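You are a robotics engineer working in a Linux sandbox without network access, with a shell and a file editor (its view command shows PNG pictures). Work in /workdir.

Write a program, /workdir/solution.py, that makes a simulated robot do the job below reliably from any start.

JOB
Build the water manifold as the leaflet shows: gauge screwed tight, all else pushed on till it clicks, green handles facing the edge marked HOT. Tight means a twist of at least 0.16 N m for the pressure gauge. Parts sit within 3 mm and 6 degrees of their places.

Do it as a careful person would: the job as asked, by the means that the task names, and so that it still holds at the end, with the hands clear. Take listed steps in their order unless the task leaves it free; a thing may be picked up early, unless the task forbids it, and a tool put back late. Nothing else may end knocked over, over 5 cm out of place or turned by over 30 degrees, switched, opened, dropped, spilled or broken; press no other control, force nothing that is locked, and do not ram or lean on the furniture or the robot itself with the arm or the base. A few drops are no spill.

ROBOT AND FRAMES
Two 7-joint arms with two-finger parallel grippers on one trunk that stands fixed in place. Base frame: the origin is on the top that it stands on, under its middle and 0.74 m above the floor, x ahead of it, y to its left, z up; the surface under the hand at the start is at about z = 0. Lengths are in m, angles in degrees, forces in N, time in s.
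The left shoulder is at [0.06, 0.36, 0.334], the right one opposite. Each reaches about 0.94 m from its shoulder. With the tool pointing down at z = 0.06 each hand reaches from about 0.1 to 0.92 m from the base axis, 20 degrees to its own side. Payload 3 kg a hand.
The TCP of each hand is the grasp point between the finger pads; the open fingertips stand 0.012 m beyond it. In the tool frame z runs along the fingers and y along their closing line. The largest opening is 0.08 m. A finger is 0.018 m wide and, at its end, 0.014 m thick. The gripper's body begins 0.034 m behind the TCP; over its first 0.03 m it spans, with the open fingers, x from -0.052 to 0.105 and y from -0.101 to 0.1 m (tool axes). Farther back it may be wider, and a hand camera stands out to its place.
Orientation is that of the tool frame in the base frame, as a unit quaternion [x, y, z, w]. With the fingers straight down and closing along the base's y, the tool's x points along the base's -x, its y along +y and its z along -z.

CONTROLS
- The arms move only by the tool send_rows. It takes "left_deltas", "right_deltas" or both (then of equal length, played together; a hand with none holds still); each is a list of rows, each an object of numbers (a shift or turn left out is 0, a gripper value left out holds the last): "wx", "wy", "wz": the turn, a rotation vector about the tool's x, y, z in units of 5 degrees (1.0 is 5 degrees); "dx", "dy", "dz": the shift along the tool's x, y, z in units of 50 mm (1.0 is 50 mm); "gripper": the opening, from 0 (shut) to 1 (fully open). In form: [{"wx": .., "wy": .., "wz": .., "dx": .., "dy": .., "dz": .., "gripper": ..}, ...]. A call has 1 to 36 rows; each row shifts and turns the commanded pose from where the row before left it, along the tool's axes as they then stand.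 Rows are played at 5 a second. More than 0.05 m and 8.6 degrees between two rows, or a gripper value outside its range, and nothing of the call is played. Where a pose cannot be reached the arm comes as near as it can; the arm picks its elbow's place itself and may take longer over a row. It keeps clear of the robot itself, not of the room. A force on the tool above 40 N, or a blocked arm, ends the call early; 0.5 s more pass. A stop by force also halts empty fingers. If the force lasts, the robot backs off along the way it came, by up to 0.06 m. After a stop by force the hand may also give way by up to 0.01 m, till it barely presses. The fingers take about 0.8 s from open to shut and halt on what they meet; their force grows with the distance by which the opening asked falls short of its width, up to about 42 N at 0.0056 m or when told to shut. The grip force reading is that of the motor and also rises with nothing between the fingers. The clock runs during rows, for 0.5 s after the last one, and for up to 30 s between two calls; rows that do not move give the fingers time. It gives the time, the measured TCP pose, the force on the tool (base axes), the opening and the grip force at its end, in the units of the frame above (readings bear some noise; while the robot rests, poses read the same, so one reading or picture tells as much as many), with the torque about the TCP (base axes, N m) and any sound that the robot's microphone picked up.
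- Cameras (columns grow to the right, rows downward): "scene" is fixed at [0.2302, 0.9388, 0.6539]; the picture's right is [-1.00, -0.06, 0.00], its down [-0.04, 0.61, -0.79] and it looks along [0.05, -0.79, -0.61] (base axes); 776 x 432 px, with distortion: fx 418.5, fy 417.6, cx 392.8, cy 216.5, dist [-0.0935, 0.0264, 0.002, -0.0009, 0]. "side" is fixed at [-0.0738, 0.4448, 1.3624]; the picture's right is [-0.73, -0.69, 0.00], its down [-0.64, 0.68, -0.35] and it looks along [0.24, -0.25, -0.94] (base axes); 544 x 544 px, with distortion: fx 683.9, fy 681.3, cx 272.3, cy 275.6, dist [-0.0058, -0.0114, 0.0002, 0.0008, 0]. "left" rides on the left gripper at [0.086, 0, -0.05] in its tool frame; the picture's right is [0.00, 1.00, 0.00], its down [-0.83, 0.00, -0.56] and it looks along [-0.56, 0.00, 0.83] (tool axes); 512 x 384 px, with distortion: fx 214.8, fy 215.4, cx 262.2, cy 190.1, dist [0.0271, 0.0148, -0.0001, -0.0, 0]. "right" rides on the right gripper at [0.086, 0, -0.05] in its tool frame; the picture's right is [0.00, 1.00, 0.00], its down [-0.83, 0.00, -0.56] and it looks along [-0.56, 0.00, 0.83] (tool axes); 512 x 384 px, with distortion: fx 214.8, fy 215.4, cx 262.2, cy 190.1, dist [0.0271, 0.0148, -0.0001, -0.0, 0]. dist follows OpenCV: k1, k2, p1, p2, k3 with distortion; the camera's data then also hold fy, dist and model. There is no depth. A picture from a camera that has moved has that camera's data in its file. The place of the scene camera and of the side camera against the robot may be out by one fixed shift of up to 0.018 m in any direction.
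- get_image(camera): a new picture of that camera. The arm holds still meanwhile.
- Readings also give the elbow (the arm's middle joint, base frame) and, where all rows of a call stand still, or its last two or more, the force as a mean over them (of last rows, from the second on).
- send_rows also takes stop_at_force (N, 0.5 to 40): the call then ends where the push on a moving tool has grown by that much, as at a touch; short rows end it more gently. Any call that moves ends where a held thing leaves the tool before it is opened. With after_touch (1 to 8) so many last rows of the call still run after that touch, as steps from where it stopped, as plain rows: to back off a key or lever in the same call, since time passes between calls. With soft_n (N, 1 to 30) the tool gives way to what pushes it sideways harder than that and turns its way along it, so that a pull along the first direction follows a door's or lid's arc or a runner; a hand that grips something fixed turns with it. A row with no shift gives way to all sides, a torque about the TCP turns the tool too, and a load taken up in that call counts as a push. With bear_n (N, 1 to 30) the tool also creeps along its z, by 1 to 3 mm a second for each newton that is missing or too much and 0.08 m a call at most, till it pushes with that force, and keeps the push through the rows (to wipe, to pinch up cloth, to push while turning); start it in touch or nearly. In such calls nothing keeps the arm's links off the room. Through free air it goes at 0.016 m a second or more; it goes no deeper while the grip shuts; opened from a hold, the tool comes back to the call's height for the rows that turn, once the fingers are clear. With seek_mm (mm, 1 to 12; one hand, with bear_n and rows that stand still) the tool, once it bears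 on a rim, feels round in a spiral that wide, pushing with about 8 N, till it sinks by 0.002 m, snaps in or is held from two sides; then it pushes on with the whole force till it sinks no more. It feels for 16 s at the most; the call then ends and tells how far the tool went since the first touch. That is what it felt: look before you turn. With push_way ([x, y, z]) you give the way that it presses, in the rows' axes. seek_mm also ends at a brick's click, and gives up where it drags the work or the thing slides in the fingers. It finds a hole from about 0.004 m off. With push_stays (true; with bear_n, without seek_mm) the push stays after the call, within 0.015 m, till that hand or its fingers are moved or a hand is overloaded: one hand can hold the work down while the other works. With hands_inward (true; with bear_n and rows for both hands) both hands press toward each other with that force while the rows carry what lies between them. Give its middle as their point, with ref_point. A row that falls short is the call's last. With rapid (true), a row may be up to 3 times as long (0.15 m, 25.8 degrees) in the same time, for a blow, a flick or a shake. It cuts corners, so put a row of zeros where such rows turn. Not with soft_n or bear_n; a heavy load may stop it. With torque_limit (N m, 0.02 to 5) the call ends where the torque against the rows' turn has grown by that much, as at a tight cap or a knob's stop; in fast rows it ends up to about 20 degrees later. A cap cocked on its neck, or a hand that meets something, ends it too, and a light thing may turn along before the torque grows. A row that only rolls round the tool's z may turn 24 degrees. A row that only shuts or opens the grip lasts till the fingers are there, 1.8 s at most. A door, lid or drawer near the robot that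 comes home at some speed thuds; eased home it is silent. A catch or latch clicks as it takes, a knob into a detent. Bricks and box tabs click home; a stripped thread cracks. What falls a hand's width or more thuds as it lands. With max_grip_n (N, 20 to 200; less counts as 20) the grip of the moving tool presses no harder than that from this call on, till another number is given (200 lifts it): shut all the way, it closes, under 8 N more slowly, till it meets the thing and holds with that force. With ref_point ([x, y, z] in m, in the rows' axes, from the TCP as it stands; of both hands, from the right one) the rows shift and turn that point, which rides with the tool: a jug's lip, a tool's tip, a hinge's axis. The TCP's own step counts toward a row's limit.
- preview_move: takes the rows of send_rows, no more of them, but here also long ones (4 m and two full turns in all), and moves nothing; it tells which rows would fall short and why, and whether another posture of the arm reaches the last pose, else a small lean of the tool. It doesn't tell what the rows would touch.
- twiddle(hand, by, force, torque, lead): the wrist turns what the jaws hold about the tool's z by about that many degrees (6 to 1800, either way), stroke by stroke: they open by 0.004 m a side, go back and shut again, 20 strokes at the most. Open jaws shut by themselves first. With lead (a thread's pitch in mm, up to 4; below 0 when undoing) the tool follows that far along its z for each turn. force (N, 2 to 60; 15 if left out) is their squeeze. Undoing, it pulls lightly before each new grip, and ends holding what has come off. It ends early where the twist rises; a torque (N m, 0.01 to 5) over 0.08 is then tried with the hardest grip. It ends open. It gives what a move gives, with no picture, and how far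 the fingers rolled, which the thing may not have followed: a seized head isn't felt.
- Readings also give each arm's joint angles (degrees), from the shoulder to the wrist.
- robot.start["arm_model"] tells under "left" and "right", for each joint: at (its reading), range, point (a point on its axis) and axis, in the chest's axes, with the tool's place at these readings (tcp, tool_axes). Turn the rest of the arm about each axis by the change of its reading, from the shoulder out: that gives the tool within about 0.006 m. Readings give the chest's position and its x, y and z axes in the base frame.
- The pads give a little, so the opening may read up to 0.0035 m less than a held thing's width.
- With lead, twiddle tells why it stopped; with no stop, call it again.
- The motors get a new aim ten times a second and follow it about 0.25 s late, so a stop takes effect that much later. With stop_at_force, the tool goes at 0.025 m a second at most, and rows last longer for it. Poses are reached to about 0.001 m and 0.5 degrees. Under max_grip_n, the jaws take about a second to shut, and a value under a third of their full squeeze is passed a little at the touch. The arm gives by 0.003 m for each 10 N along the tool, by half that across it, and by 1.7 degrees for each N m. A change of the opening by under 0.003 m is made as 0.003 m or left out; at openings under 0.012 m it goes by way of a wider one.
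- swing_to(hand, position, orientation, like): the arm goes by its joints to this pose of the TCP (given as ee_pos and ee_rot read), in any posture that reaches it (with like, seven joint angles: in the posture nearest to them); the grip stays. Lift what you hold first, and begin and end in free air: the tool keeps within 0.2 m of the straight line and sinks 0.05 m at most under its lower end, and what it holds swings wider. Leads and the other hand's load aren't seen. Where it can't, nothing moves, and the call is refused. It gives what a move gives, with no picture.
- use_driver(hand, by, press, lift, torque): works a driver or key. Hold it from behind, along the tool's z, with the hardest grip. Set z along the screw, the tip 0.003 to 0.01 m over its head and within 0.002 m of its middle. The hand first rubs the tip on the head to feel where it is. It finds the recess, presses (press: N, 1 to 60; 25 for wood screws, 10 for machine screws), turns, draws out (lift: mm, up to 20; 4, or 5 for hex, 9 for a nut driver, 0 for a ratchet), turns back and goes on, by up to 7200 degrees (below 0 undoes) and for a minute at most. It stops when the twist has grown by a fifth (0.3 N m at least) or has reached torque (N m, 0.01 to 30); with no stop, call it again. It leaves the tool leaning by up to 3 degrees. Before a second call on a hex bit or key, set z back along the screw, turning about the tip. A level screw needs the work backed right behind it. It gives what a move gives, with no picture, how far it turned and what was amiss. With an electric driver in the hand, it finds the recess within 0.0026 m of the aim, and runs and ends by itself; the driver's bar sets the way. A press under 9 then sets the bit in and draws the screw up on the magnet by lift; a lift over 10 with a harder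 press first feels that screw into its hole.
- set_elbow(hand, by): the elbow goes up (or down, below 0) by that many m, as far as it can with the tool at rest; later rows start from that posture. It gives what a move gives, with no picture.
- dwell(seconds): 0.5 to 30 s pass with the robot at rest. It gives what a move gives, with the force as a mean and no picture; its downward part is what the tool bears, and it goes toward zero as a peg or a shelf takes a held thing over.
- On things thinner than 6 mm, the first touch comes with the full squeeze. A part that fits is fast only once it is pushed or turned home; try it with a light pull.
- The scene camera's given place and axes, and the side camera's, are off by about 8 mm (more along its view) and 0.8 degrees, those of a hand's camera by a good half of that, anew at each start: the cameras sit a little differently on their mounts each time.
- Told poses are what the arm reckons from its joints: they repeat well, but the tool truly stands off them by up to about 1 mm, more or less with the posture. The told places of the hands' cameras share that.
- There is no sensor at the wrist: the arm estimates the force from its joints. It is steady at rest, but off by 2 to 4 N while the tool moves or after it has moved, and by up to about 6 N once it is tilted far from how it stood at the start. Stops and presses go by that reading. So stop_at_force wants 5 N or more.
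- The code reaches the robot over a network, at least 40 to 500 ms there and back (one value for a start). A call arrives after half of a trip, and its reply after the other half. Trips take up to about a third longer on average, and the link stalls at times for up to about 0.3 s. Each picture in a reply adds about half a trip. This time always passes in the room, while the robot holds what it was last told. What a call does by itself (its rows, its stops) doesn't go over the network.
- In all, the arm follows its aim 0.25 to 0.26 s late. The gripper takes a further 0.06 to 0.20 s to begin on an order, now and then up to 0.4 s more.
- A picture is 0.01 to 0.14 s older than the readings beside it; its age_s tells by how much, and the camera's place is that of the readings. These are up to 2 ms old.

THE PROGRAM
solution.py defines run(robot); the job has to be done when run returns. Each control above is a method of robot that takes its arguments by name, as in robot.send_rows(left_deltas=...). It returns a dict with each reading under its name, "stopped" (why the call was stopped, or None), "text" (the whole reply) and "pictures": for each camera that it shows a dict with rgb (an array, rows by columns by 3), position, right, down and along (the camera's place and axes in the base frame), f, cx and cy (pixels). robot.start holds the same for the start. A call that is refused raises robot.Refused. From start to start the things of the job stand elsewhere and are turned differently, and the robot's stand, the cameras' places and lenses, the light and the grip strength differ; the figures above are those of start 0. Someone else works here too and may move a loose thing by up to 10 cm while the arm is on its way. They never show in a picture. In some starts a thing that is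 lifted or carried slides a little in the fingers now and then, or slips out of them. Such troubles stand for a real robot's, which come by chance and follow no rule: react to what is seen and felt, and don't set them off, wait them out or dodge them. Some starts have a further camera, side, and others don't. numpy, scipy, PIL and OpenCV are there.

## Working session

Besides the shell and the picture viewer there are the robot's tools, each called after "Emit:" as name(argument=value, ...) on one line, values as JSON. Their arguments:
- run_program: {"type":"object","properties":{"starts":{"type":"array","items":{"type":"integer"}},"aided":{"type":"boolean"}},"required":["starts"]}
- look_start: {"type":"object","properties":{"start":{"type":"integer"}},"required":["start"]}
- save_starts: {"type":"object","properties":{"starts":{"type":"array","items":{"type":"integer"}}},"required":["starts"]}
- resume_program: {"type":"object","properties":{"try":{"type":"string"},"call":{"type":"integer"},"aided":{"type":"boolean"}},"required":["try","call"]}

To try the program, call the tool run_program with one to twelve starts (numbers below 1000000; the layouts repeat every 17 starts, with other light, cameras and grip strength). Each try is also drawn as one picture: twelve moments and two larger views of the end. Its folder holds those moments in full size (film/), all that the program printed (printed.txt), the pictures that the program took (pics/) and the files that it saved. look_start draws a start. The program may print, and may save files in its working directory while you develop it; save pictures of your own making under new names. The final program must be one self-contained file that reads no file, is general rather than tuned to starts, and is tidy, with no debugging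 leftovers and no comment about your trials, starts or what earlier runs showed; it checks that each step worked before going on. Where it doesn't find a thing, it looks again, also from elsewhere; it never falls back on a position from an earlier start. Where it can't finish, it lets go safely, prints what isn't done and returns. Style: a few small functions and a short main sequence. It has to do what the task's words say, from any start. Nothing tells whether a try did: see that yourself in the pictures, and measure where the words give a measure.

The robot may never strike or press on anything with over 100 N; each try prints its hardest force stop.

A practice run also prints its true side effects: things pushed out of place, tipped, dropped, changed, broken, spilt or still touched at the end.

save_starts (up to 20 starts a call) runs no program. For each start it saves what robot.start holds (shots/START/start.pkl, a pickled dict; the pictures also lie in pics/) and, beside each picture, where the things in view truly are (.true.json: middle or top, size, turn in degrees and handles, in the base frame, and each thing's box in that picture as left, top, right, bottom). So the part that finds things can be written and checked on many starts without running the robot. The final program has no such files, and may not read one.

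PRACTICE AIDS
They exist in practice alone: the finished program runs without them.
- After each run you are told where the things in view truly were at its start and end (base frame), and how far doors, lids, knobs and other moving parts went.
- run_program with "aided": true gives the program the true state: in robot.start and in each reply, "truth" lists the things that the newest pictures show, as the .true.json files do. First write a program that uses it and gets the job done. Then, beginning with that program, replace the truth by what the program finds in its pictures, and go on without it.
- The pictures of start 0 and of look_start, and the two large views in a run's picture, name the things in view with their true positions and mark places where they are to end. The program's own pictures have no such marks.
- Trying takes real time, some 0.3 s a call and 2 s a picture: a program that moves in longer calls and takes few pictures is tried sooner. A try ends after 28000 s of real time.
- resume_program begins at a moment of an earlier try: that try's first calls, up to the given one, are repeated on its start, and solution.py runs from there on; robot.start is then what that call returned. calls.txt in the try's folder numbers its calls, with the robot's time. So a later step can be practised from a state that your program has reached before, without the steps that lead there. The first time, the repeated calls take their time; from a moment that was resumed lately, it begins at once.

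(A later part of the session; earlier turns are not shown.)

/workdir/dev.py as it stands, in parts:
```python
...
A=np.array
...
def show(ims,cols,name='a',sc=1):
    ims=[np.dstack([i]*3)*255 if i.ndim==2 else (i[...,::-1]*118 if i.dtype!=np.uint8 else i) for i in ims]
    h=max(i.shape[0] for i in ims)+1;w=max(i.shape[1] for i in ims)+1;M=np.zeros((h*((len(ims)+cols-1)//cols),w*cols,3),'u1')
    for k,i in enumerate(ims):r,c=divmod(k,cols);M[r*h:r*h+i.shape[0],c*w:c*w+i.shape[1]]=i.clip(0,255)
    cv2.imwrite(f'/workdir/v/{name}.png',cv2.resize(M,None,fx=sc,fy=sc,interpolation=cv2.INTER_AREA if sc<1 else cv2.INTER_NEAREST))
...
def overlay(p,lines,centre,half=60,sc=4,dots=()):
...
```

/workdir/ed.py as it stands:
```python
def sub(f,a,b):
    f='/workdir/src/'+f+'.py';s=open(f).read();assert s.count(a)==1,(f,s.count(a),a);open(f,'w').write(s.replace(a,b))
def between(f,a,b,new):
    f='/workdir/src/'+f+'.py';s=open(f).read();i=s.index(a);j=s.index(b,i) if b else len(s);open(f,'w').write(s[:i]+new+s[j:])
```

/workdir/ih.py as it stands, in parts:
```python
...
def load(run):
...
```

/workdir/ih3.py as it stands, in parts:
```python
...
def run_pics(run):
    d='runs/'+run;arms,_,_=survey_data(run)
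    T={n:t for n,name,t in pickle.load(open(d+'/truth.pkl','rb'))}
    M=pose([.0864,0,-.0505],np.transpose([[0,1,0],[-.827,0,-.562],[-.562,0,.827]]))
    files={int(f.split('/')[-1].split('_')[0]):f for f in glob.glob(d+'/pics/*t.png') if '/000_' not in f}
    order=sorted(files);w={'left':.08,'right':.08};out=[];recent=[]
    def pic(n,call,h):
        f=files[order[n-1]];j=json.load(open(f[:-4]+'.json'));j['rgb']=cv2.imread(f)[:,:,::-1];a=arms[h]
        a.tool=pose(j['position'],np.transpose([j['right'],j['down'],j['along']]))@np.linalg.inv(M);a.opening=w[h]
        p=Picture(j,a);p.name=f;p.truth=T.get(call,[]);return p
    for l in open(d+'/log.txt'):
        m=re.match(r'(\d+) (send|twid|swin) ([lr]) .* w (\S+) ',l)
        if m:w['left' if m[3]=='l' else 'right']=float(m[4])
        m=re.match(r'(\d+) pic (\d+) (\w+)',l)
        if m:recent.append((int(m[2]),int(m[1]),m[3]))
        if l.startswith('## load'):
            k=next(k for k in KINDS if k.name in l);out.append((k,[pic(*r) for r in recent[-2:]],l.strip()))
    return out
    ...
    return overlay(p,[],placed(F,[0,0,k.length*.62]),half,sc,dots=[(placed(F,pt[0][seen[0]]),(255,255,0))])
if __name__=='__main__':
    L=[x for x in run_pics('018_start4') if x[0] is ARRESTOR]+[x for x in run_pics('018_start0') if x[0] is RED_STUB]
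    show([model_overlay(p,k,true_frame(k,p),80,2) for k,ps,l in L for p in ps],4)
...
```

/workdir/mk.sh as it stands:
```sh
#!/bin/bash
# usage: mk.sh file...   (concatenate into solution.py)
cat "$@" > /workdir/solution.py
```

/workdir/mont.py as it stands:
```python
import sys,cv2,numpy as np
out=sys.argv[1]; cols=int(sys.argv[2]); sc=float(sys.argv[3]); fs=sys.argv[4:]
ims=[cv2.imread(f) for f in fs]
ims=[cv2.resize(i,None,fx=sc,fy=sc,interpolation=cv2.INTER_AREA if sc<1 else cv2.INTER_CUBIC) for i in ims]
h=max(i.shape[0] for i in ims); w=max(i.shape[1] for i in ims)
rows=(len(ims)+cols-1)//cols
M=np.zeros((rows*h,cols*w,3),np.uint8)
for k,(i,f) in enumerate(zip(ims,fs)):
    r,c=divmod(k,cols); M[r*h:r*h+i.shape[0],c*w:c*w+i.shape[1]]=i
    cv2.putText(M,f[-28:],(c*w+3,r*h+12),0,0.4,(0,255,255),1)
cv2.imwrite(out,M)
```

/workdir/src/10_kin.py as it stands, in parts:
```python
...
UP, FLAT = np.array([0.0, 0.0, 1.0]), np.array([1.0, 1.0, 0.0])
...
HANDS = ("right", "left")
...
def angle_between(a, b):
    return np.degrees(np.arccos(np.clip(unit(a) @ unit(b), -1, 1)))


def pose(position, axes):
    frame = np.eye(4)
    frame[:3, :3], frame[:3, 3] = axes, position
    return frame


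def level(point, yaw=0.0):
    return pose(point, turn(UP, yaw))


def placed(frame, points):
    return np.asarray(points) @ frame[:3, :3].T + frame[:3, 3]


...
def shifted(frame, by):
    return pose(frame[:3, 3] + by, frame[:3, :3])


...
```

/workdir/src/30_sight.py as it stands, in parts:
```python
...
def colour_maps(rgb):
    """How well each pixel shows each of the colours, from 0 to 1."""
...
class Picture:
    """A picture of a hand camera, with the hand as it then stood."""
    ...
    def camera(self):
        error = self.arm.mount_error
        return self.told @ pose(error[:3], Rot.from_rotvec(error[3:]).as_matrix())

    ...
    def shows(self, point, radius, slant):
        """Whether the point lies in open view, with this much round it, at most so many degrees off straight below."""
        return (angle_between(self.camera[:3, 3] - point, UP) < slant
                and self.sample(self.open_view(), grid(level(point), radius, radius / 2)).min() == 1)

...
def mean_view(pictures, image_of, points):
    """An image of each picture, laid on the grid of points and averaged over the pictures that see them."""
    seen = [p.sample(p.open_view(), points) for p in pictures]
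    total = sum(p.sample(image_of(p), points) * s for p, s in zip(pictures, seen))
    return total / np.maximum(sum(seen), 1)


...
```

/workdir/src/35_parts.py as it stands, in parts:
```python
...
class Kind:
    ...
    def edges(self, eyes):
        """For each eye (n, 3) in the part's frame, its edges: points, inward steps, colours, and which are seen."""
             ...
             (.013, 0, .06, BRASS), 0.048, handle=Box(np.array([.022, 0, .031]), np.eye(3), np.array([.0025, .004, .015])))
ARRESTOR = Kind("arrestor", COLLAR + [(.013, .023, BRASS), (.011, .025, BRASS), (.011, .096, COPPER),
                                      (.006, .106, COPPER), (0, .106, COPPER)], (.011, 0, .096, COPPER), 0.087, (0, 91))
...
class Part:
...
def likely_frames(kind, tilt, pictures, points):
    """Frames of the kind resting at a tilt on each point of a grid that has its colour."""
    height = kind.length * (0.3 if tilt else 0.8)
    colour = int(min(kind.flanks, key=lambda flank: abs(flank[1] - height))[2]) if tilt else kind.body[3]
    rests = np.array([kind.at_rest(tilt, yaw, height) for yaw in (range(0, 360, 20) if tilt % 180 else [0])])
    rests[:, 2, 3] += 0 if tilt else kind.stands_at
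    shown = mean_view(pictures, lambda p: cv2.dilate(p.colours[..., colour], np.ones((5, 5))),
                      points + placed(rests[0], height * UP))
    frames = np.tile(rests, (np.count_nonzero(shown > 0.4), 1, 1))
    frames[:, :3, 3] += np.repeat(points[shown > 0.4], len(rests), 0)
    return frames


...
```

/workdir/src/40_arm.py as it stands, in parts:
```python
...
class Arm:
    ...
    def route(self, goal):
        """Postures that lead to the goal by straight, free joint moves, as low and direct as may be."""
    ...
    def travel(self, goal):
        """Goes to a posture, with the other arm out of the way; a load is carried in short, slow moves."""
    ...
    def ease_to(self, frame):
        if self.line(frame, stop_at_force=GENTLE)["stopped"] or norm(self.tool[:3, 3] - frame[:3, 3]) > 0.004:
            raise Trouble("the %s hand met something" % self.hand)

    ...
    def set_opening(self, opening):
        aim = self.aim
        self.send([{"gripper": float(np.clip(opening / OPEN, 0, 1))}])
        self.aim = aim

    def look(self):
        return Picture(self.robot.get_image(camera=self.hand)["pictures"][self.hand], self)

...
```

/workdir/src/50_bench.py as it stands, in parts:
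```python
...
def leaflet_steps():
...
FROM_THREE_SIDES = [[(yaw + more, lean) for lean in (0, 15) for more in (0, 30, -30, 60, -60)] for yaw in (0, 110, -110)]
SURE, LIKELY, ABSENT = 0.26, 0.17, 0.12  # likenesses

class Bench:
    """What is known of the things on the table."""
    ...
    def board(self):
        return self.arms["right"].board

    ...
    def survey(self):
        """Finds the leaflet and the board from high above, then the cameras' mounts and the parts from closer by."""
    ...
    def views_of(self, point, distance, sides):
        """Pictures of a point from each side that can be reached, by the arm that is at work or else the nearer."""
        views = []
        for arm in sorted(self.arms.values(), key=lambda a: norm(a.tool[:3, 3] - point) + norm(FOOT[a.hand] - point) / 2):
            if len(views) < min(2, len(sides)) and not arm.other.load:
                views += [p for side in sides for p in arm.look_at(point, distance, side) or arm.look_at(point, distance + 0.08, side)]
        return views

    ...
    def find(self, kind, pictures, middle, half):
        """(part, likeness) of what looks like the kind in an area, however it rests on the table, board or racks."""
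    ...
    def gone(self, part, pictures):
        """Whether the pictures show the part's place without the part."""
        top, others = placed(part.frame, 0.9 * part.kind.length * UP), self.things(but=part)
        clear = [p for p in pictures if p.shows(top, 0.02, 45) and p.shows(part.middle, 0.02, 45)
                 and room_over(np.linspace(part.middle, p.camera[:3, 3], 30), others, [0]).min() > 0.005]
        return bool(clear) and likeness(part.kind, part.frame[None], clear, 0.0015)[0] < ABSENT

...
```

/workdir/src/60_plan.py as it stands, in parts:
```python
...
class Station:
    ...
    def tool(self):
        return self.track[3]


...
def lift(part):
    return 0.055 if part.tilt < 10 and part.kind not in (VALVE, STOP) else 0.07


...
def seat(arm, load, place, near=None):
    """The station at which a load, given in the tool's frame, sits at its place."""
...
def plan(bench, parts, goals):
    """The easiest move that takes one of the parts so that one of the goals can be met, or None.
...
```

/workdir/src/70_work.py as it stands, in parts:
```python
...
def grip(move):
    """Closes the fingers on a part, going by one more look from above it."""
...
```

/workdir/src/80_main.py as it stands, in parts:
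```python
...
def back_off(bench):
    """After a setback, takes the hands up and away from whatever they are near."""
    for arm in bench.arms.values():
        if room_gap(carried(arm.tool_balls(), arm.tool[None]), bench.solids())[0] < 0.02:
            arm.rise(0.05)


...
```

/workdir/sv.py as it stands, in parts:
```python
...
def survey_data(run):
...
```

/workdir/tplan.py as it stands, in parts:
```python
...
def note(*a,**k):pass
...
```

View /workdir/v/a.png

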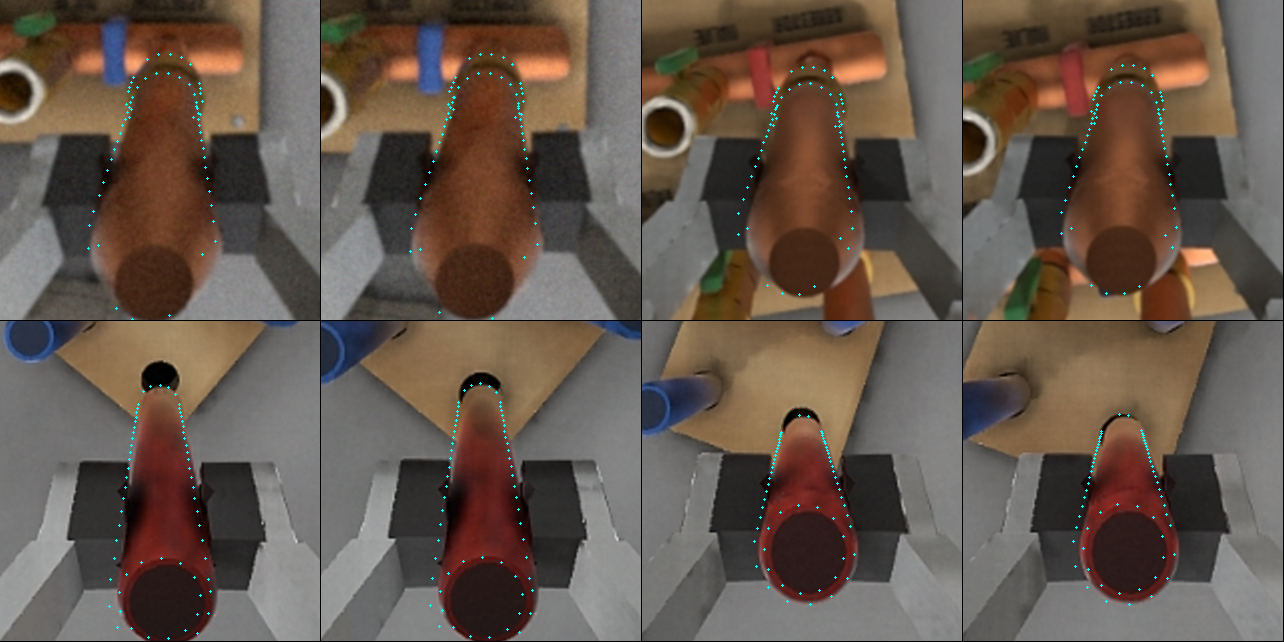

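```bash
cd /workdir && cat > t.py <<'E'
from ih3 import *
run='018_start4';arms,_,_=survey_data(run);d='runs/'+run
M=pose([.0864,0,-.0505],np.transpose([[0,1,0],[-.827,0,-.562],[-.562,0,.827]]))
c=[]
for f in glob.glob(d+'/pics/*t.png'):
    n=int(f.split('/')[-1].split('_')[0])
    if n<620:continue
    j=json.load(open(f[:-4]+'.json'));a=arms[f[:-4].split('_')[-1]];cam=A(j['position'])
    for x in(.363,.267):
        F=level(placed(a.board,[x-.315,.145,.06]));v=F[:3,3]+.02*UP-cam
        if angle_between(v,A(j['along']))<42:c.append((-abs(v[2])/norm(v)+0*norm(v),norm(v),f,x))
c.sort(key=lambda t:-t[0]+2*t[1]);ims=[]
for _,dist,f,x in c[:6]:
    j=json.load(open(f[:-4]+'.json'));j['rgb']=cv2.imread(f)[:,:,::-1];a=arms[f[:-4].split('_')[-1]];a.opening=.03
    a.tool=pose(j['position'],np.transpose([j['right'],j['down'],j['along']]))@np.linalg.inv(M);p=Picture(j,a)
    F=level(placed(a.board,[x-.315,.145,.06]));eye=((p.camera[:3,3]-F[:3,3])@F[:3,:3])[None];pt,inw,col,seen=ARRESTOR.edges(eye)
    ims.append(overlay(p,[],placed(F,[0,0,.045]),55,4,dots=[(placed(F,pt[0][seen[0]]),(255,255,0))]));print(f,dist)
show(ims,3)
E
python3 t.py
```

```text
runs/018_start4/pics/1743_left.png 0.2598076132211827
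runs/018_start4/pics/688_right.png 0.25841927579145546
runs/018_start4/pics/1743_left.png 0.28220997086651456
runs/018_start4/pics/1023_left.png 0.33030231525498105
runs/018_start4/pics/846_left.png 0.33043235232464885
runs/018_start4/pics/657_left.png 0.33043235232464885
```

View /workdir/v/a.png

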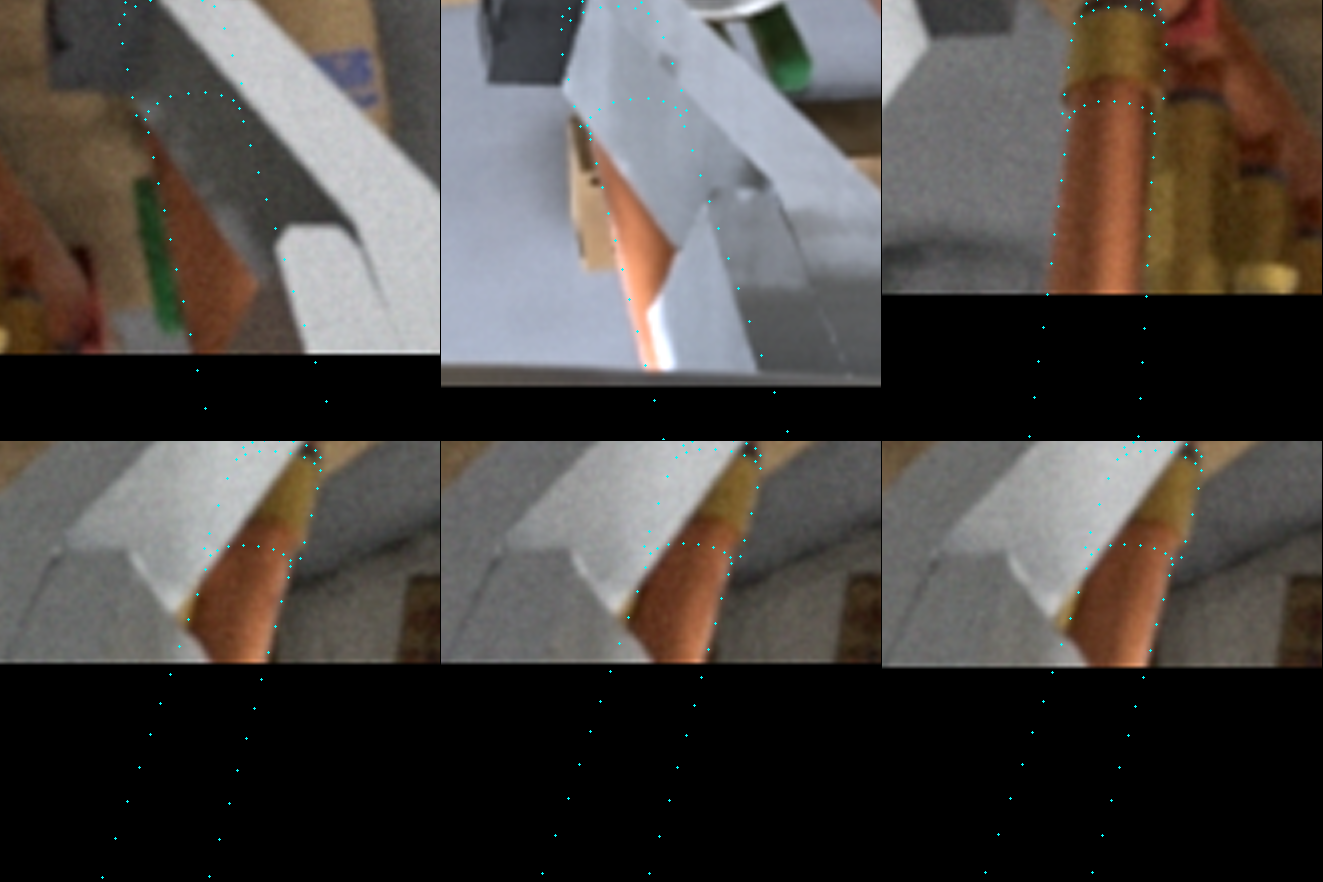

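```bash
cd /workdir && python3 - <<'E'
from ed import *
sub('35_parts','''    shown = mean_view(pictures, lambda p: cv2.dilate(p.colours[..., colour], np.ones((5, 5))),
                      points + placed(rests[0], height * UP))
''','''    shown = mean_view(pictures, lambda p: cv2.dilate(p.colours[..., colour], np.ones((5, 5))),
                      points + placed(rests[0], height * UP))
''')
sub('30_sight','''    return total / np.maximum(sum(seen), 1)''','''    return total / np.maximum(sum(seen, np.zeros(points.shape[:2], np.float32)), 1)''')
sub('50_bench','SURE, LIKELY, ABSENT = 0.26,','SURE, LIKELY, ABSENT = 0.2,')
E
cat > x3.py <<'E'


DATA = []
def keep(tag, pics, extra=None):
    out = []
    for p in pics:
        d = {k: v for k, v in p.__dict__.items() if k not in ("arm", "colours", "shades", "rgb", "covers")}
        d.update(rgb=p.rgb.astype(np.float16), hand=p.arm.hand, mount_error=p.arm.mount_error); out.append(d)
    DATA.append((tag, out, list(TRUTH), extra)); pickle.dump(DATA, open("drops.pkl", "wb"))
def dump(b):
    return dict(board=b.board, fixtures=[(type(s).__name__, s.__dict__) for s in b.fixtures], racks=[s.__dict__ for s in b.racks], loose=[(p.kind.name, p.frame) for p in b.loose])
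def _run(robot):
    b = Bench(robot); b.survey(); note("stock", len(b.loose))
    rng = np.random.default_rng(int(abs(b.board[0, 3]) * 1e7))
    for kind in (GAUGE, ARRESTOR, VALVE, BLUE_STUB, STOP, VALVE, RED_STUB, ARRESTOR, STOP):
        try:
            parts = [p for p in b.loose if p.kind is kind and not b.gone(p, [])]
            places = [p for p in b.places if p.kind is kind]; pl = places[rng.integers(len(places))]
            m = plan(b, parts, [partial(seat, place=pl)])
            if not m: note("no move", kind.name); continue
            a = m.arm; grip(m); p0 = a.look(); a.ease_to(shifted(a.aim, lift(m.part) * UP)); keep("held " + kind.name, [p0, a.look()], a.load.frame)
            st = seat(a, a.load, pl, a.joints); path = a.route(st.joints); f = rng.uniform(0, 1) ** 1.5 * (len(path) - 1); k = int(f)
            a.travel(path[k] + (f - k) * (path[k + 1] - path[k]))
            at = a.tool[:3, 3].copy(); a.load = None; a.set_opening(.08); robot.dwell(seconds=2); note("dropped", kind.name, at)
            keep("far " + kind.name, b.views_of(at * FLAT, .24, FROM_THREE_SIDES), dict(dump(b), at=at))
            ts = [t for t in TRUTH if all(w in t["name"] for w in kind.name.split()) and min([norm(p.middle - t["centre"]) for p in b.loose]) > .012 and t["centre"] not in SEEN]
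            SEEN.extend(t["centre"] for t in ts)
            note("truth", [(t["centre"], t.get("yaw"), t.get("tilt")) for t in ts])
            c = np.array(ts[0]["centre"]) if ts else at * FLAT
            keep("near " + kind.name, b.views_of(c, .15, FROM_THREE_SIDES), dict(dump(b), at=at, true=ts))
        except Trouble as e:
            note("TROUBLE", e)
            for a in b.arms.values():
                if a.load: a.load = None; a.set_opening(.08)
            back_off(b)
SEEN = []
E
./mk.sh src/[0-9]*.py x3.py
```

```text
(no output)
```

Emit:
run_program(starts=[1,2,3,11], aided=true)

```text
start 1: the program ran to its end; ended at 553 s after 348 calls; force stops 0; side effects: none; picture: runs/020_start1/film.png
truly, at the start (base frame, m): copper hammer arrestor middle [0.235, -0.195, 0.053], turned -98.0 degrees; green-handled valve middle [0.132, -0.027, 0.03], turned -58.0 degrees; red pipe stub middle [0.23, 0.58, 0.05], turned -90.0 degrees; brass end stop middle [0.244, 0.461, 0.015], turned -90.0 degrees; green-handled valve middle [0.105, -0.109, 0.03], turned -62.0 degrees; red pipe stub middle [0.285, 0.53, 0.05], turned -90.0 degrees; green-handled valve middle [0.231, -0.053, 0.03], turned -95.0 degrees; red pipe stub middle [0.34, 0.58, 0.05], turned -90.0 degrees; brass end stop middle [0.303, 0.458, 0.015], turned -65.0 degrees; copper hammer arrestor middle [0.3, -0.195, 0.053], turned -98.0 degrees; green-handled valve middle [0.297, -0.062, 0.03], turned -70.0 degrees; blue pipe stub middle [0.23, 0.53, 0.05], turned -90.0 degrees; green-handled valve middle [0.477, -0.054, 0.03], turned -62.0 degrees; blue pipe stub middle [0.285, 0.58, 0.05], turned -90.0 degrees; green-handled valve middle [0.408, -0.115, 0.03],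 turned -72.0 degrees; blue pipe stub middle [0.34, 0.53, 0.05], turned -90.0 degrees
truly, at the end (base frame, m): copper hammer arrestor middle [0.502, 0.141, 0.012], turned 159.0 degrees; green-handled valve middle [0.132, -0.027, 0.03], turned -58.0 degrees; red pipe stub middle [0.23, 0.58, 0.05], turned -90.0 degrees; brass end stop middle [0.244, 0.461, 0.015], turned -90.0 degrees; green-handled valve middle [0.105, -0.109, 0.03], turned -62.0 degrees; red pipe stub middle [0.285, 0.53, 0.05], turned -90.0 degrees; green-handled valve middle [0.231, -0.053, 0.03], turned -95.0 degrees; red pipe stub middle [0.371, 0.427, 0.016], turned -107.0 degrees; brass end stop middle [0.303, 0.458, 0.015], turned -66.0 degrees; copper hammer arrestor middle [0.414, -0.157, 0.013], turned -133.0 degrees; green-handled valve middle [0.297, -0.062, 0.03], turned -70.0 degrees; blue pipe stub middle [0.23, 0.53, 0.05], turned -90.0 degrees; green-handled valve middle [0.475, -0.052, 0.03], turned -63.0 degrees; blue pipe stub middle [0.285, 0.58, 0.05], turned -90.0 degrees; green-handled valve middle [0.438, 0.021, 0.019], turned 3.0 degrees; blue pipe stub middle [0.328, 0.457, 0.008], turned -2.0 degrees

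start 2: the program ran to its end; ended at 516 s after 292 calls; force stops 0; side effects: none; picture: runs/020_start2/film.png
truly, at the start (base frame, m): copper hammer arrestor middle [0.235, -0.195, 0.053], turned -98.0 degrees; green-handled valve middle [0.088, 0.075, 0.03], turned -95.0 degrees; red pipe stub middle [0.23, 0.58, 0.05], turned -90.0 degrees; brass end stop middle [0.23, 0.439, 0.015], turned -130.0 degrees; green-handled valve middle [0.161, -0.044, 0.03], turned -71.0 degrees; red pipe stub middle [0.285, 0.53, 0.05], turned -90.0 degrees; green-handled valve middle [0.292, -0.049, 0.03], turned -71.0 degrees; red pipe stub middle [0.34, 0.58, 0.05], turned -90.0 degrees; brass end stop middle [0.31, 0.465, 0.015], turned -97.0 degrees; copper hammer arrestor middle [0.3, -0.195, 0.053], turned -98.0 degrees; green-handled valve middle [0.298, -0.12, 0.03], turned -89.0 degrees; blue pipe stub middle [0.23, 0.53, 0.05], turned -90.0 degrees; green-handled valve middle [0.385, -0.059, 0.03], turned -91.0 degrees; blue pipe stub middle [0.285, 0.58, 0.05], turned -90.0 degrees; green-handled valve middle [0.383, -0.114, 0.03], turned -99.0 degrees; blue pipe stub middle [0.34, 0.53, 0.05], turned -90.0 degrees
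truly, at the end (base frame, m): copper hammer arrestor middle [0.245, -0.179, 0.073], turned -98.0 degrees; green-handled valve middle [0.087, 0.074, 0.03], turned -96.0 degrees; red pipe stub middle [0.23, 0.58, 0.05], turned -90.0 degrees; brass end stop middle [0.23, 0.439, 0.015], turned -130.0 degrees; green-handled valve middle [0.121, 0.099, 0.015], turned 11.0 degrees; red pipe stub middle [0.285, 0.53, 0.05], turned -90.0 degrees; green-handled valve middle [0.292, -0.049, 0.03], turned -71.0 degrees; red pipe stub middle [0.461, 0.417, 0.008], turned -90.0 degrees; brass end stop middle [0.31, 0.465, 0.015], turned -97.0 degrees; copper hammer arrestor middle [0.3, -0.195, 0.053], turned -108.0 degrees; green-handled valve middle [0.298, -0.12, 0.03], turned -89.0 degrees; blue pipe stub middle [0.23, 0.53, 0.05], turned -90.0 degrees; green-handled valve middle [0.385, -0.062, 0.03], turned -84.0 degrees; blue pipe stub middle [0.285, 0.58, 0.05], turned -90.0 degrees; green-handled valve middle [0.384, -0.116, 0.03], turned -92.0 degrees; blue pipe stub middle [0.34, 0.469, 0.008], turned -128.0 degrees

start 3: the program ran to its end; ended at 633 s after 332 calls; force stops 1, the hardest at 41 N; side effects: manifold hot arrestor0 is still touched; picture: runs/020_start3/film.png
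truly, at the start (base frame, m): copper hammer arrestor middle [0.235, -0.195, 0.053], turned -98.0 degrees; green-handled valve middle [0.12, -0.017, 0.03], turned -90.0 degrees; red pipe stub middle [0.23, 0.58, 0.05], turned -90.0 degrees; brass end stop middle [0.209, 0.446, 0.015], turned -64.0 degrees; green-handled valve middle [0.222, -0.116, 0.03], turned -102.0 degrees; red pipe stub middle [0.285, 0.53, 0.05], turned -90.0 degrees; green-handled valve middle [0.28, -0.053, 0.03], turned -90.0 degrees; red pipe stub middle [0.34, 0.58, 0.05], turned -90.0 degrees; brass end stop middle [0.299, 0.441, 0.015], turned -99.0 degrees; copper hammer arrestor middle [0.3, -0.195, 0.053], turned -98.0 degrees; green-handled valve middle [0.208, -0.047, 0.03], turned -125.0 degrees; blue pipe stub middle [0.23, 0.53, 0.05], turned -90.0 degrees; green-handled valve middle [0.485, -0.02, 0.03], turned -54.0 degrees; blue pipe stub middle [0.285, 0.58, 0.05], turned -90.0 degrees; green-handled valve middle [0.483, -0.095, 0.03], turned -128.0 degrees; blue pipe stub middle [0.34, 0.53, 0.05], turned -90.0 degrees
truly, at the end (base frame, m): copper hammer arrestor middle [0.363, 0.335, 0.113], turned -97.0 degrees; green-handled valve middle [0.12, -0.017, 0.03], turned -90.0 degrees; red pipe stub middle [0.23, 0.58, 0.05], turned -90.0 degrees; brass end stop middle [0.209, 0.446, 0.015], turned -64.0 degrees; green-handled valve middle [0.222, -0.116, 0.03], turned -102.0 degrees; red pipe stub middle [0.285, 0.53, 0.05], turned -92.0 degrees; green-handled valve middle [0.28, -0.053, 0.03], turned -90.0 degrees; red pipe stub middle [0.353, 0.557, 0.072], turned -93.0 degrees; brass end stop middle [0.298, 0.44, 0.015], turned -99.0 degrees; copper hammer arrestor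 middle [0.483, 0.149, 0.013], turned -123.0 degrees; green-handled valve middle [0.162, 0.112, 0.019], turned -135.0 degrees; blue pipe stub middle [0.23, 0.53, 0.05], turned -90.0 degrees; green-handled valve middle [0.531, -0.045, 0.011], turned 76.0 degrees; blue pipe stub middle [0.357, 0.455, 0.008], turned -97.0 degrees; green-handled valve middle [0.504, -0.138, 0.011], turned 111.0 degrees; blue pipe stub middle [0.34, 0.53, 0.05], turned -90.0 degrees

start 11: the program ran to its end; ended at 622 s after 378 calls; force stops 0; side effects: none; picture: runs/020_start11/film.png
truly, at the start (base frame, m): copper hammer arrestor middle [0.235, -0.195, 0.053], turned -98.0 degrees; green-handled valve middle [0.092, 0.02, 0.03], turned -95.0 degrees; red pipe stub middle [0.23, 0.58, 0.05], turned -90.0 degrees; brass end stop middle [0.193, 0.449, 0.015], turned -86.0 degrees; green-handled valve middle [0.187, -0.053, 0.03], turned -96.0 degrees; red pipe stub middle [0.285, 0.53, 0.05], turned -90.0 degrees; green-handled valve middle [0.286, -0.044, 0.03], turned -88.0 degrees; red pipe stub middle [0.34, 0.58, 0.05], turned -90.0 degrees; brass end stop middle [0.422, 0.427, 0.015], turned -97.0 degrees; copper hammer arrestor middle [0.3, -0.195, 0.053], turned -98.0 degrees; green-handled valve middle [0.242, -0.108, 0.03], turned -116.0 degrees; blue pipe stub middle [0.23, 0.53, 0.05], turned -90.0 degrees; green-handled valve middle [0.411, -0.066, 0.03], turned -56.0 degrees; blue pipe stub middle [0.285, 0.58, 0.05], turned -90.0 degrees; green-handled valve middle [0.316, -0.115, 0.03], turned -73.0 degrees; blue pipe stub middle [0.34, 0.53, 0.05], turned -90.0 degrees
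truly, at the end (base frame, m): copper hammer arrestor middle [0.291, -0.095, 0.013], turned -33.0 degrees; green-handled valve middle [0.092, 0.02, 0.03], turned -95.0 degrees; red pipe stub middle [0.23, 0.58, 0.05], turned -90.0 degrees; brass end stop middle [0.193, 0.449, 0.015], turned -86.0 degrees; green-handled valve middle [0.187, -0.053, 0.03], turned -96.0 degrees; red pipe stub middle [0.285, 0.53, 0.05], turned -90.0 degrees; green-handled valve middle [0.488, 0.243, 0.011], turned -30.0 degrees; red pipe stub middle [0.381, 0.74, 0.008], turned -117.0 degrees; brass end stop middle [0.487, 0.296, 0.014], turned -171.0 degrees; copper hammer arrestor middle [0.34, -0.204, 0.031], turned -104.0 degrees; green-handled valve middle [0.242, -0.108, 0.03], turned -115.0 degrees; blue pipe stub middle [0.23, 0.53, 0.05], turned -90.0 degrees; green-handled valve middle [0.472, 0.096, 0.011], turned -92.0 degrees; blue pipe stub middle [0.449, 0.157, 0.02], turned 84.0 degrees; green-handled valve middle [0.316, -0.115, 0.03], turned -73.0 degrees; blue pipe stub middle [0.34, 0.53, 0.05], turned -90.0 degrees
```

```bash
cd /workdir && for s in 1 2 3 11; do echo == $s; grep "## \(stock\|dropped\|truth\|TROUBLE\|no move\|REF\)\|Error" runs/020_start$s/log.txt | cut -c1-170; done; python3 mont.py v/a.png 2 1 runs/020_start{1,2,3,11}/film/11_*.png; python3 -c "
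import cv2;print(cv2.imread('/workdir/v/a.png').shape)"
```

```text
== 1
## stock 18
## dropped gauge [ 0.374 -0.179  0.106]
## truth []
## dropped arrestor [ 0.352 -0.132  0.155]
## truth [([0.414, -0.157, 0.013], -133.0, 92)]
## dropped valve [0.403 0.071 0.144]
## truth [([0.438, 0.021, 0.019], 3.0, 90)]
## dropped blue stub [0.351 0.511 0.142]
## truth [([0.35, 0.457, 0.008], 180.0, 90)]
## dropped end stop [0.471 0.382 0.102]
## truth []
## dropped valve [ 0.482 -0.049  0.119]
## truth [([0.475, -0.052, 0.03], -63.0, 0)]
## dropped red stub [0.358 0.437 0.189]
## truth [([0.369, 0.427, 0.016], -107.0, 100)]
## dropped arrestor [0.409 0.103 0.183]
## truth [([0.502, 0.141, 0.012], 159.0, 92)]
## TROUBLE the right hand met something
== 2
## stock 18
## dropped gauge [ 0.38  -0.038  0.141]
## truth []
## dropped arrestor [ 0.302 -0.196  0.164]
## truth [([0.3, -0.195, 0.053], -108.0, 0)]
## dropped valve [0.234 0.066 0.148]
## truth [([0.121, 0.099, 0.015], 11.0, 90)]
## dropped blue stub [0.336 0.54  0.198]
## truth [([0.341, 0.47, 0.008], -128.0, 90)]
## dropped end stop [0.475 0.438 0.09 ]
## truth []
## TROUBLE the left hand met something
## dropped red stub [0.401 0.417 0.171]
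## truth [([0.461, 0.417, 0.008], -90.0, 90)]
## dropped arrestor [ 0.244 -0.179  0.147]
## truth [([0.245, -0.179, 0.073], -98.0, 0)]
## TROUBLE the left hand met something
== 3
## stock 18
## dropped gauge [ 0.37  -0.194  0.101]
## truth []
## dropped arrestor [0.429 0.173 0.192]
## truth [([0.483, 0.149, 0.013], -123.0, 92)]
## dropped valve [0.343 0.125 0.157]
## truth [([0.162, 0.112, 0.019], -135.0, 90)]
## dropped blue stub [0.303 0.527 0.214]
## truth [([0.357, 0.455, 0.008], -97.0, 90)]
## dropped end stop [0.436 0.441 0.094]
## truth []
## dropped valve [ 0.444 -0.011  0.158]
## truth [([0.531, -0.045, 0.011], 76.0, 90), ([0.504, -0.138, 0.011], 111.0, 90)]
## dropped red stub [0.354 0.557 0.146]
## truth [([0.353, 0.557, 0.072], -93.0, 0)]
## dropped arrestor [0.363 0.335 0.197]
## truth [([0.363, 0.335, 0.114], -97.0, 0)]
## TROUBLE the right arm was stopped on its way
== 11
## stock 18
## dropped gauge [ 0.374 -0.179  0.106]
## truth []
## dropped arrestor [ 0.302 -0.195  0.161]
## truth [([0.34, -0.204, 0.031], -104.0, 90)]
## dropped valve [0.605 0.089 0.299]
## truth [([0.472, 0.096, 0.011], -90.0, 90)]
## dropped blue stub [0.363 0.161 0.287]
## truth [([0.466, 0.161, 0.017], 64.0, 101)]
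## dropped end stop [0.415 0.204 0.114]
## truth [([0.496, 0.299, 0.014], 10.0, 90)]
## dropped valve [0.376 0.181 0.16 ]
## truth [([0.488, 0.243, 0.011], -30.0, 90)]
## dropped red stub [0.343 0.573 0.141]
## truth [([0.381, 0.74, 0.008], -117.0, 90)]
## dropped arrestor [ 0.252 -0.16   0.153]
## truth [([0.291, -0.095, 0.013], -33.0, 92)]
## dropped end stop [0.435 0.298 0.153]
## truth [([0.487, 0.296, 0.014], -171.0, 90)]
(800, 1280, 3)
```

View /workdir/v/a.png

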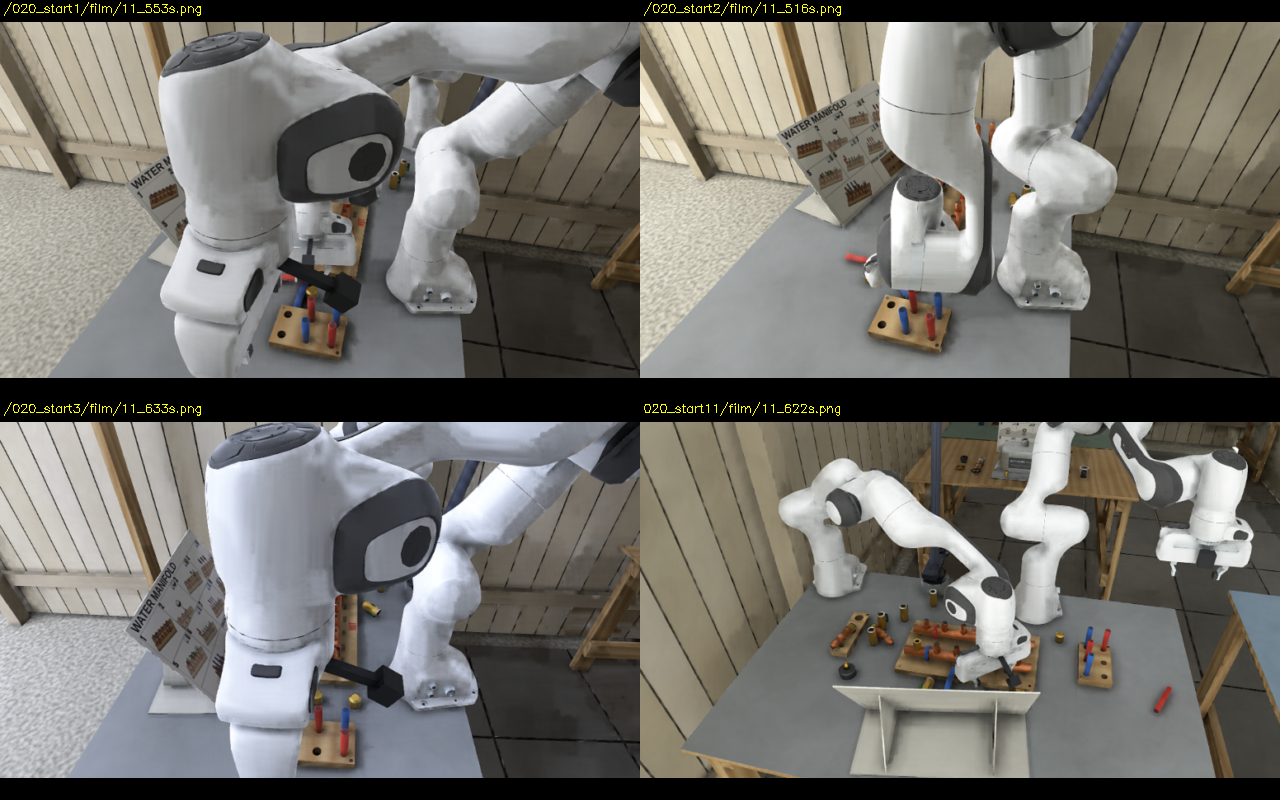

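```bash
cd /workdir && cat > dr.py <<'E'
from dev import *
import dev
def note(*a,**k):pass
dev.note=note
def mkpic(d):
    p=Picture.__new__(Picture);p.__dict__=dict(d);p.arm=types.SimpleNamespace(hand=d['hand'],mount_error=d['mount_error']);p.covers=[]
    p.rgb=d['rgb'].astype(np.float32);p.colours=colour_maps(p.rgb);p.shades=cv2.GaussianBlur(np.log(p.rgb+.15),(0,0),.7);return p
KN={k.name:k for k in KINDS}
def mkbench(x):
    b=Bench.__new__(Bench);b.steps=leaflet_steps();b.places=[p for s in b.steps for p in s];b.unseen=[]
    b.arms={h:types.SimpleNamespace(board=x['board'],load=None) for h in HANDS}
    b.fixtures=[{'Box':Box,'Rod':Rod}[n](**d) for n,d in x['fixtures']];b.racks=[Box(**d) for d in x['racks']]
    b.loose=[Part(KN[n],f) for n,f in x['loose']];return b
def drops(runs=('020_start1','020_start2','020_start3','020_start11')):
    for r in runs:
        D=pickle.load(open(f'runs/{r}/drops.pkl','rb'))
        for i,(tag,pics,tr,x) in enumerate(D):
            if tag.startswith('near'):yield r[4:],KN[tag[5:]],[mkpic(d) for d in D[i-1][1]],[mkpic(d) for d in pics],mkbench(x),x
def mo(p,k,F,half=50,sc=3):
    eye=((p.camera[:3,3]-F[:3,3])@F[:3,:3])[None];pt,inw,col,seen=k.edges(eye)
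    return overlay(p,[],placed(F,[0,0,k.length*.5]),half,sc,dots=[(placed(F,pt[0][seen[0]]),(255,255,0))])
if __name__=='__main__':
    ims=[]
    for r,k,far,near,b,x in drops():
        if k is ARRESTOR and x['true'][0]['tilt']>80:
            c=A(x['true'][0]['centre']);print(r,c,x['true'][0],len(far),len(near))
            f=b.find(k,near,c,.05)
            if f:
                part,s=f[0];print(s,part.middle,part.tilt);p=max(near,key=lambda p:-angle_between(p.camera[:3,3]-c,UP));ims.append(mo(p,k,part.frame,85,2.5 and 3))
    show(ims,3,sc=.85)
E
python3 dr.py
```

```text
start1 [ 0.414 -0.157  0.013] {'name': 'copper hammer arrestor', 'centre': [0.414, -0.157, 0.013], 'size': [0.027, 0.027, 0.106], 'yaw': -133.0, 'tilt': 92, 'foot_top_z': [-0.003, 0.028]} 3 3
0.2919505549672506 [ 0.409 -0.156  0.012] 93.04294793171384
start1 [0.502 0.141 0.012] {'name': 'copper hammer arrestor', 'centre': [0.502, 0.141, 0.012], 'size': [0.027, 0.027, 0.106], 'yaw': 159.0, 'tilt': 92, 'foot_top_z': [-0.003, 0.028]} 3 3
0.3954491733598586 [0.501 0.137 0.012] 93.05835411366785
start3 [0.483 0.149 0.013] {'name': 'copper hammer arrestor', 'centre': [0.483, 0.149, 0.013], 'size': [0.027, 0.027, 0.106], 'yaw': -123.0, 'tilt': 92, 'foot_top_z': [-0.008, 0.033]} 3 3
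0.10674887667357216 [0.482 0.15  0.021] 110.7294166759515
start11 [ 0.34  -0.204  0.031] {'name': 'copper hammer arrestor', 'centre': [0.34, -0.204, 0.031], 'size': [0.027, 0.027, 0.106], 'yaw': -104.0, 'tilt': 90, 'foot_top_z': [0.012, 0.05]} 3 3
0.3793426526544953 [ 0.335 -0.203  0.031] 91.69518237129193
start11 [ 0.291 -0.095  0.013] {'name': 'copper hammer arrestor', 'centre': [0.291, -0.095, 0.013], 'size': [0.027, 0.027, 0.106], 'yaw': -33.0, 'tilt': 92, 'foot_top_z': [-0.008, 0.033]} 3 3
0.3486136868528315 [ 0.288 -0.099  0.012] 93.41325039997466
```

View /workdir/v/a.png

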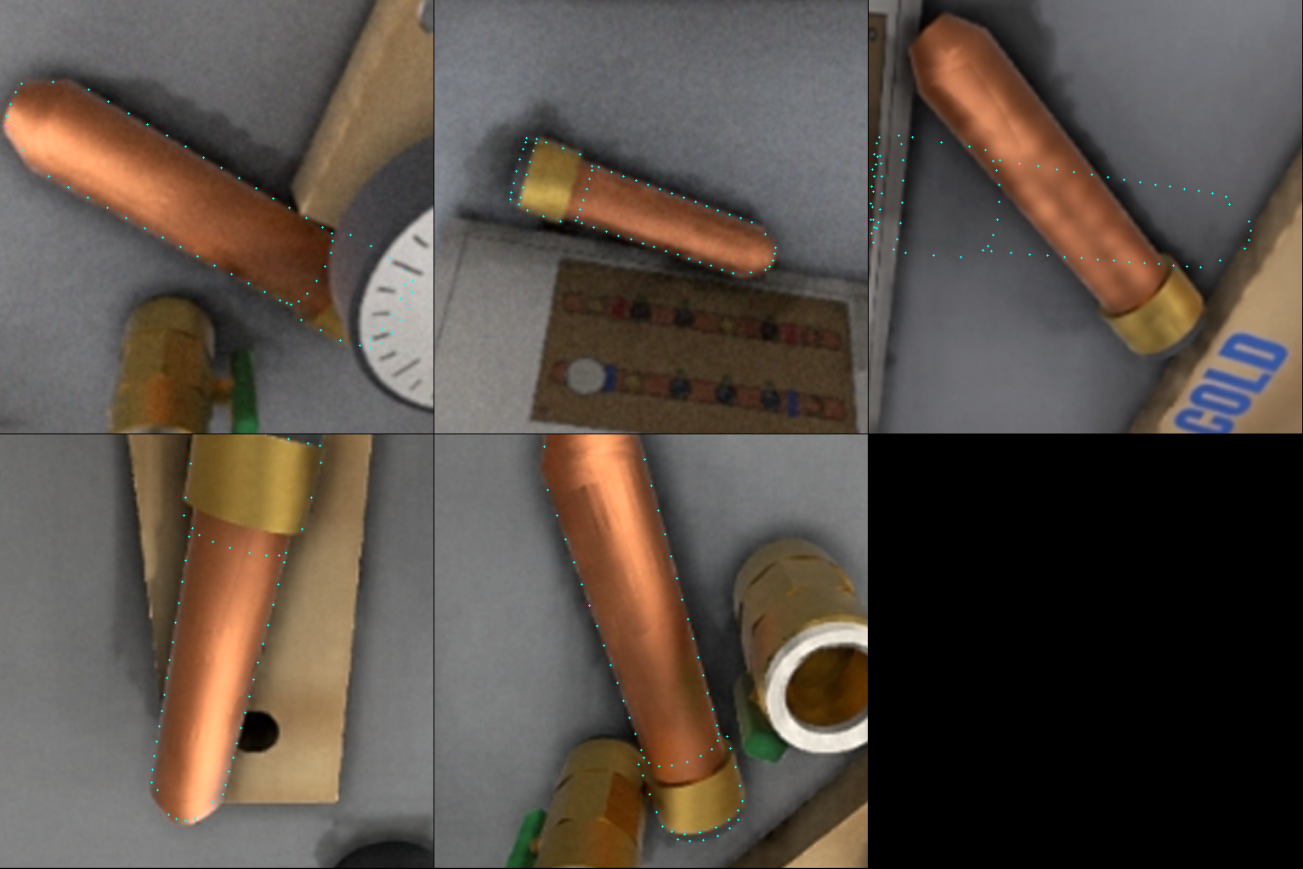

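```bash
cd /workdir && python3 - <<'E'
from ed import *
sub('35_parts','''COLLAR + [(.013, .023, BRASS), (.011, .025, BRASS), (.011, .096, COPPER),''','''COLLAR + [(.013, .02, BRASS), (.011, .02, BRASS), (.011, .096, COPPER),''')
E
cat > t.py <<'E'
from dr import *
ims=[]
for r,k,far,near,b,x in drops():
    if k in(VALVE,GAUGE) or k is STOP and x['true']:
        c=A(x['true'][0]['centre']) if x['true'] else x['at']*FLAT;t=time.time()
        f=b.find(k,near+(far if k is GAUGE else []),c,.05 if k is not GAUGE else .15)
        print(r,k.name,c,x['true'] and (x['true'][0]['yaw'],x['true'][0]['tilt']),len(far),len(near),'t%.0f'%(time.time()-t),[(round(s,2),(p.middle*1e3).round(),round(p.tilt)) for p,s in f[:2]])
        if f and k is GAUGE:c=f[0][0].middle
        p=max(near+far,key=lambda p:p.shows(c,.02,60)-angle_between(p.camera[:3,3]-c,UP)/100-3*norm(p.camera[:3,3]-c));ims.append(mo(p,k,f[0][0].frame if f else level(c),55,3))
show(ims,5,sc=.85)
E
python3 t.py
```

```text
start1 gauge [ 0.374 -0.179  0.   ] [] 3 3 t21 [(np.float64(0.22), array([276., -43.,  27.]), 91), (np.float64(0.22), array([242., -17.,  34.]), 48)]
start1 valve [0.438 0.021 0.019] (3.0, 90) 3 3 t13 [(np.float64(0.37), array([439.,  21.,  13.]), 93), (np.float64(0.37), array([439.,  21.,  13.]), 87)]
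start1 valve [ 0.475 -0.052  0.03 ] (-63.0, 0) 3 3 t8 [(np.float64(0.4), array([439.,  20.,  15.]), 93), (np.float64(0.34), array([482., -49.,  30.]), 0)]
start2 gauge [ 0.38  -0.038  0.   ] [] 3 3 t26 [(np.float64(0.26), array([ 344., -106.,   24.]), 92), (np.float64(0.22), array([ 343., -107.,   25.]), 81)]
start2 valve [0.121 0.099 0.015] (11.0, 90) 3 3 t9 [(np.float64(0.34), array([126.,  99.,  13.]), 92), (np.float64(0.34), array([126.,  99.,  13.]), 92)]
start3 gauge [ 0.37  -0.194  0.   ] [] 3 3 t13 [(np.float64(0.34), array([ 369., -194.,   44.]), 0), (np.float64(0.26), array([ 367., -196.,   43.]), 15)]
start3 valve [0.162 0.112 0.019] (-135.0, 90) 3 2 t8 [(np.float64(0.44), array([162., 112.,  22.]), 86), (np.float64(0.43), array([162., 112.,  21.]), 95)]
start3 valve [ 0.531 -0.045  0.011] (76.0, 90) 3 3 t9 [(np.float64(0.33), array([532., -39.,  13.]), 93), (np.float64(0.31), array([532., -39.,  13.]), 88)]
start11 gauge [ 0.374 -0.179  0.   ] [] 3 3 t20 [(np.float64(0.24), array([260., -25.,  25.]), 90), (np.float64(0.19), array([249., -78.,  21.]), 87)]
start11 valve [0.472 0.096 0.011] (-90.0, 90) 3 3 t10 [(np.float64(0.36), array([473., 101.,  12.]), 87), (np.float64(0.35), array([473., 101.,  12.]), 96)]
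start11 end stop [0.496 0.299 0.014] (10.0, 90) 3 3 t5 [(np.float64(0.42), array([496., 300.,  13.]), 89), (np.float64(0.22), array([495., 297.,  13.]), 0)]
start11 valve [0.488 0.243 0.011] (-30.0, 90) 3 3 t11 [(np.float64(0.36), array([484., 245.,  12.]), 87), (np.float64(0.36), array([484., 245.,  12.]), 93)]
start11 end stop [0.487 0.296 0.014] (-171.0, 90) 3 3 t7 [(np.float64(0.42), array([487., 298.,  14.]), 92), (np.float64(0.38), array([492., 259.,  14.]), 88)]
```

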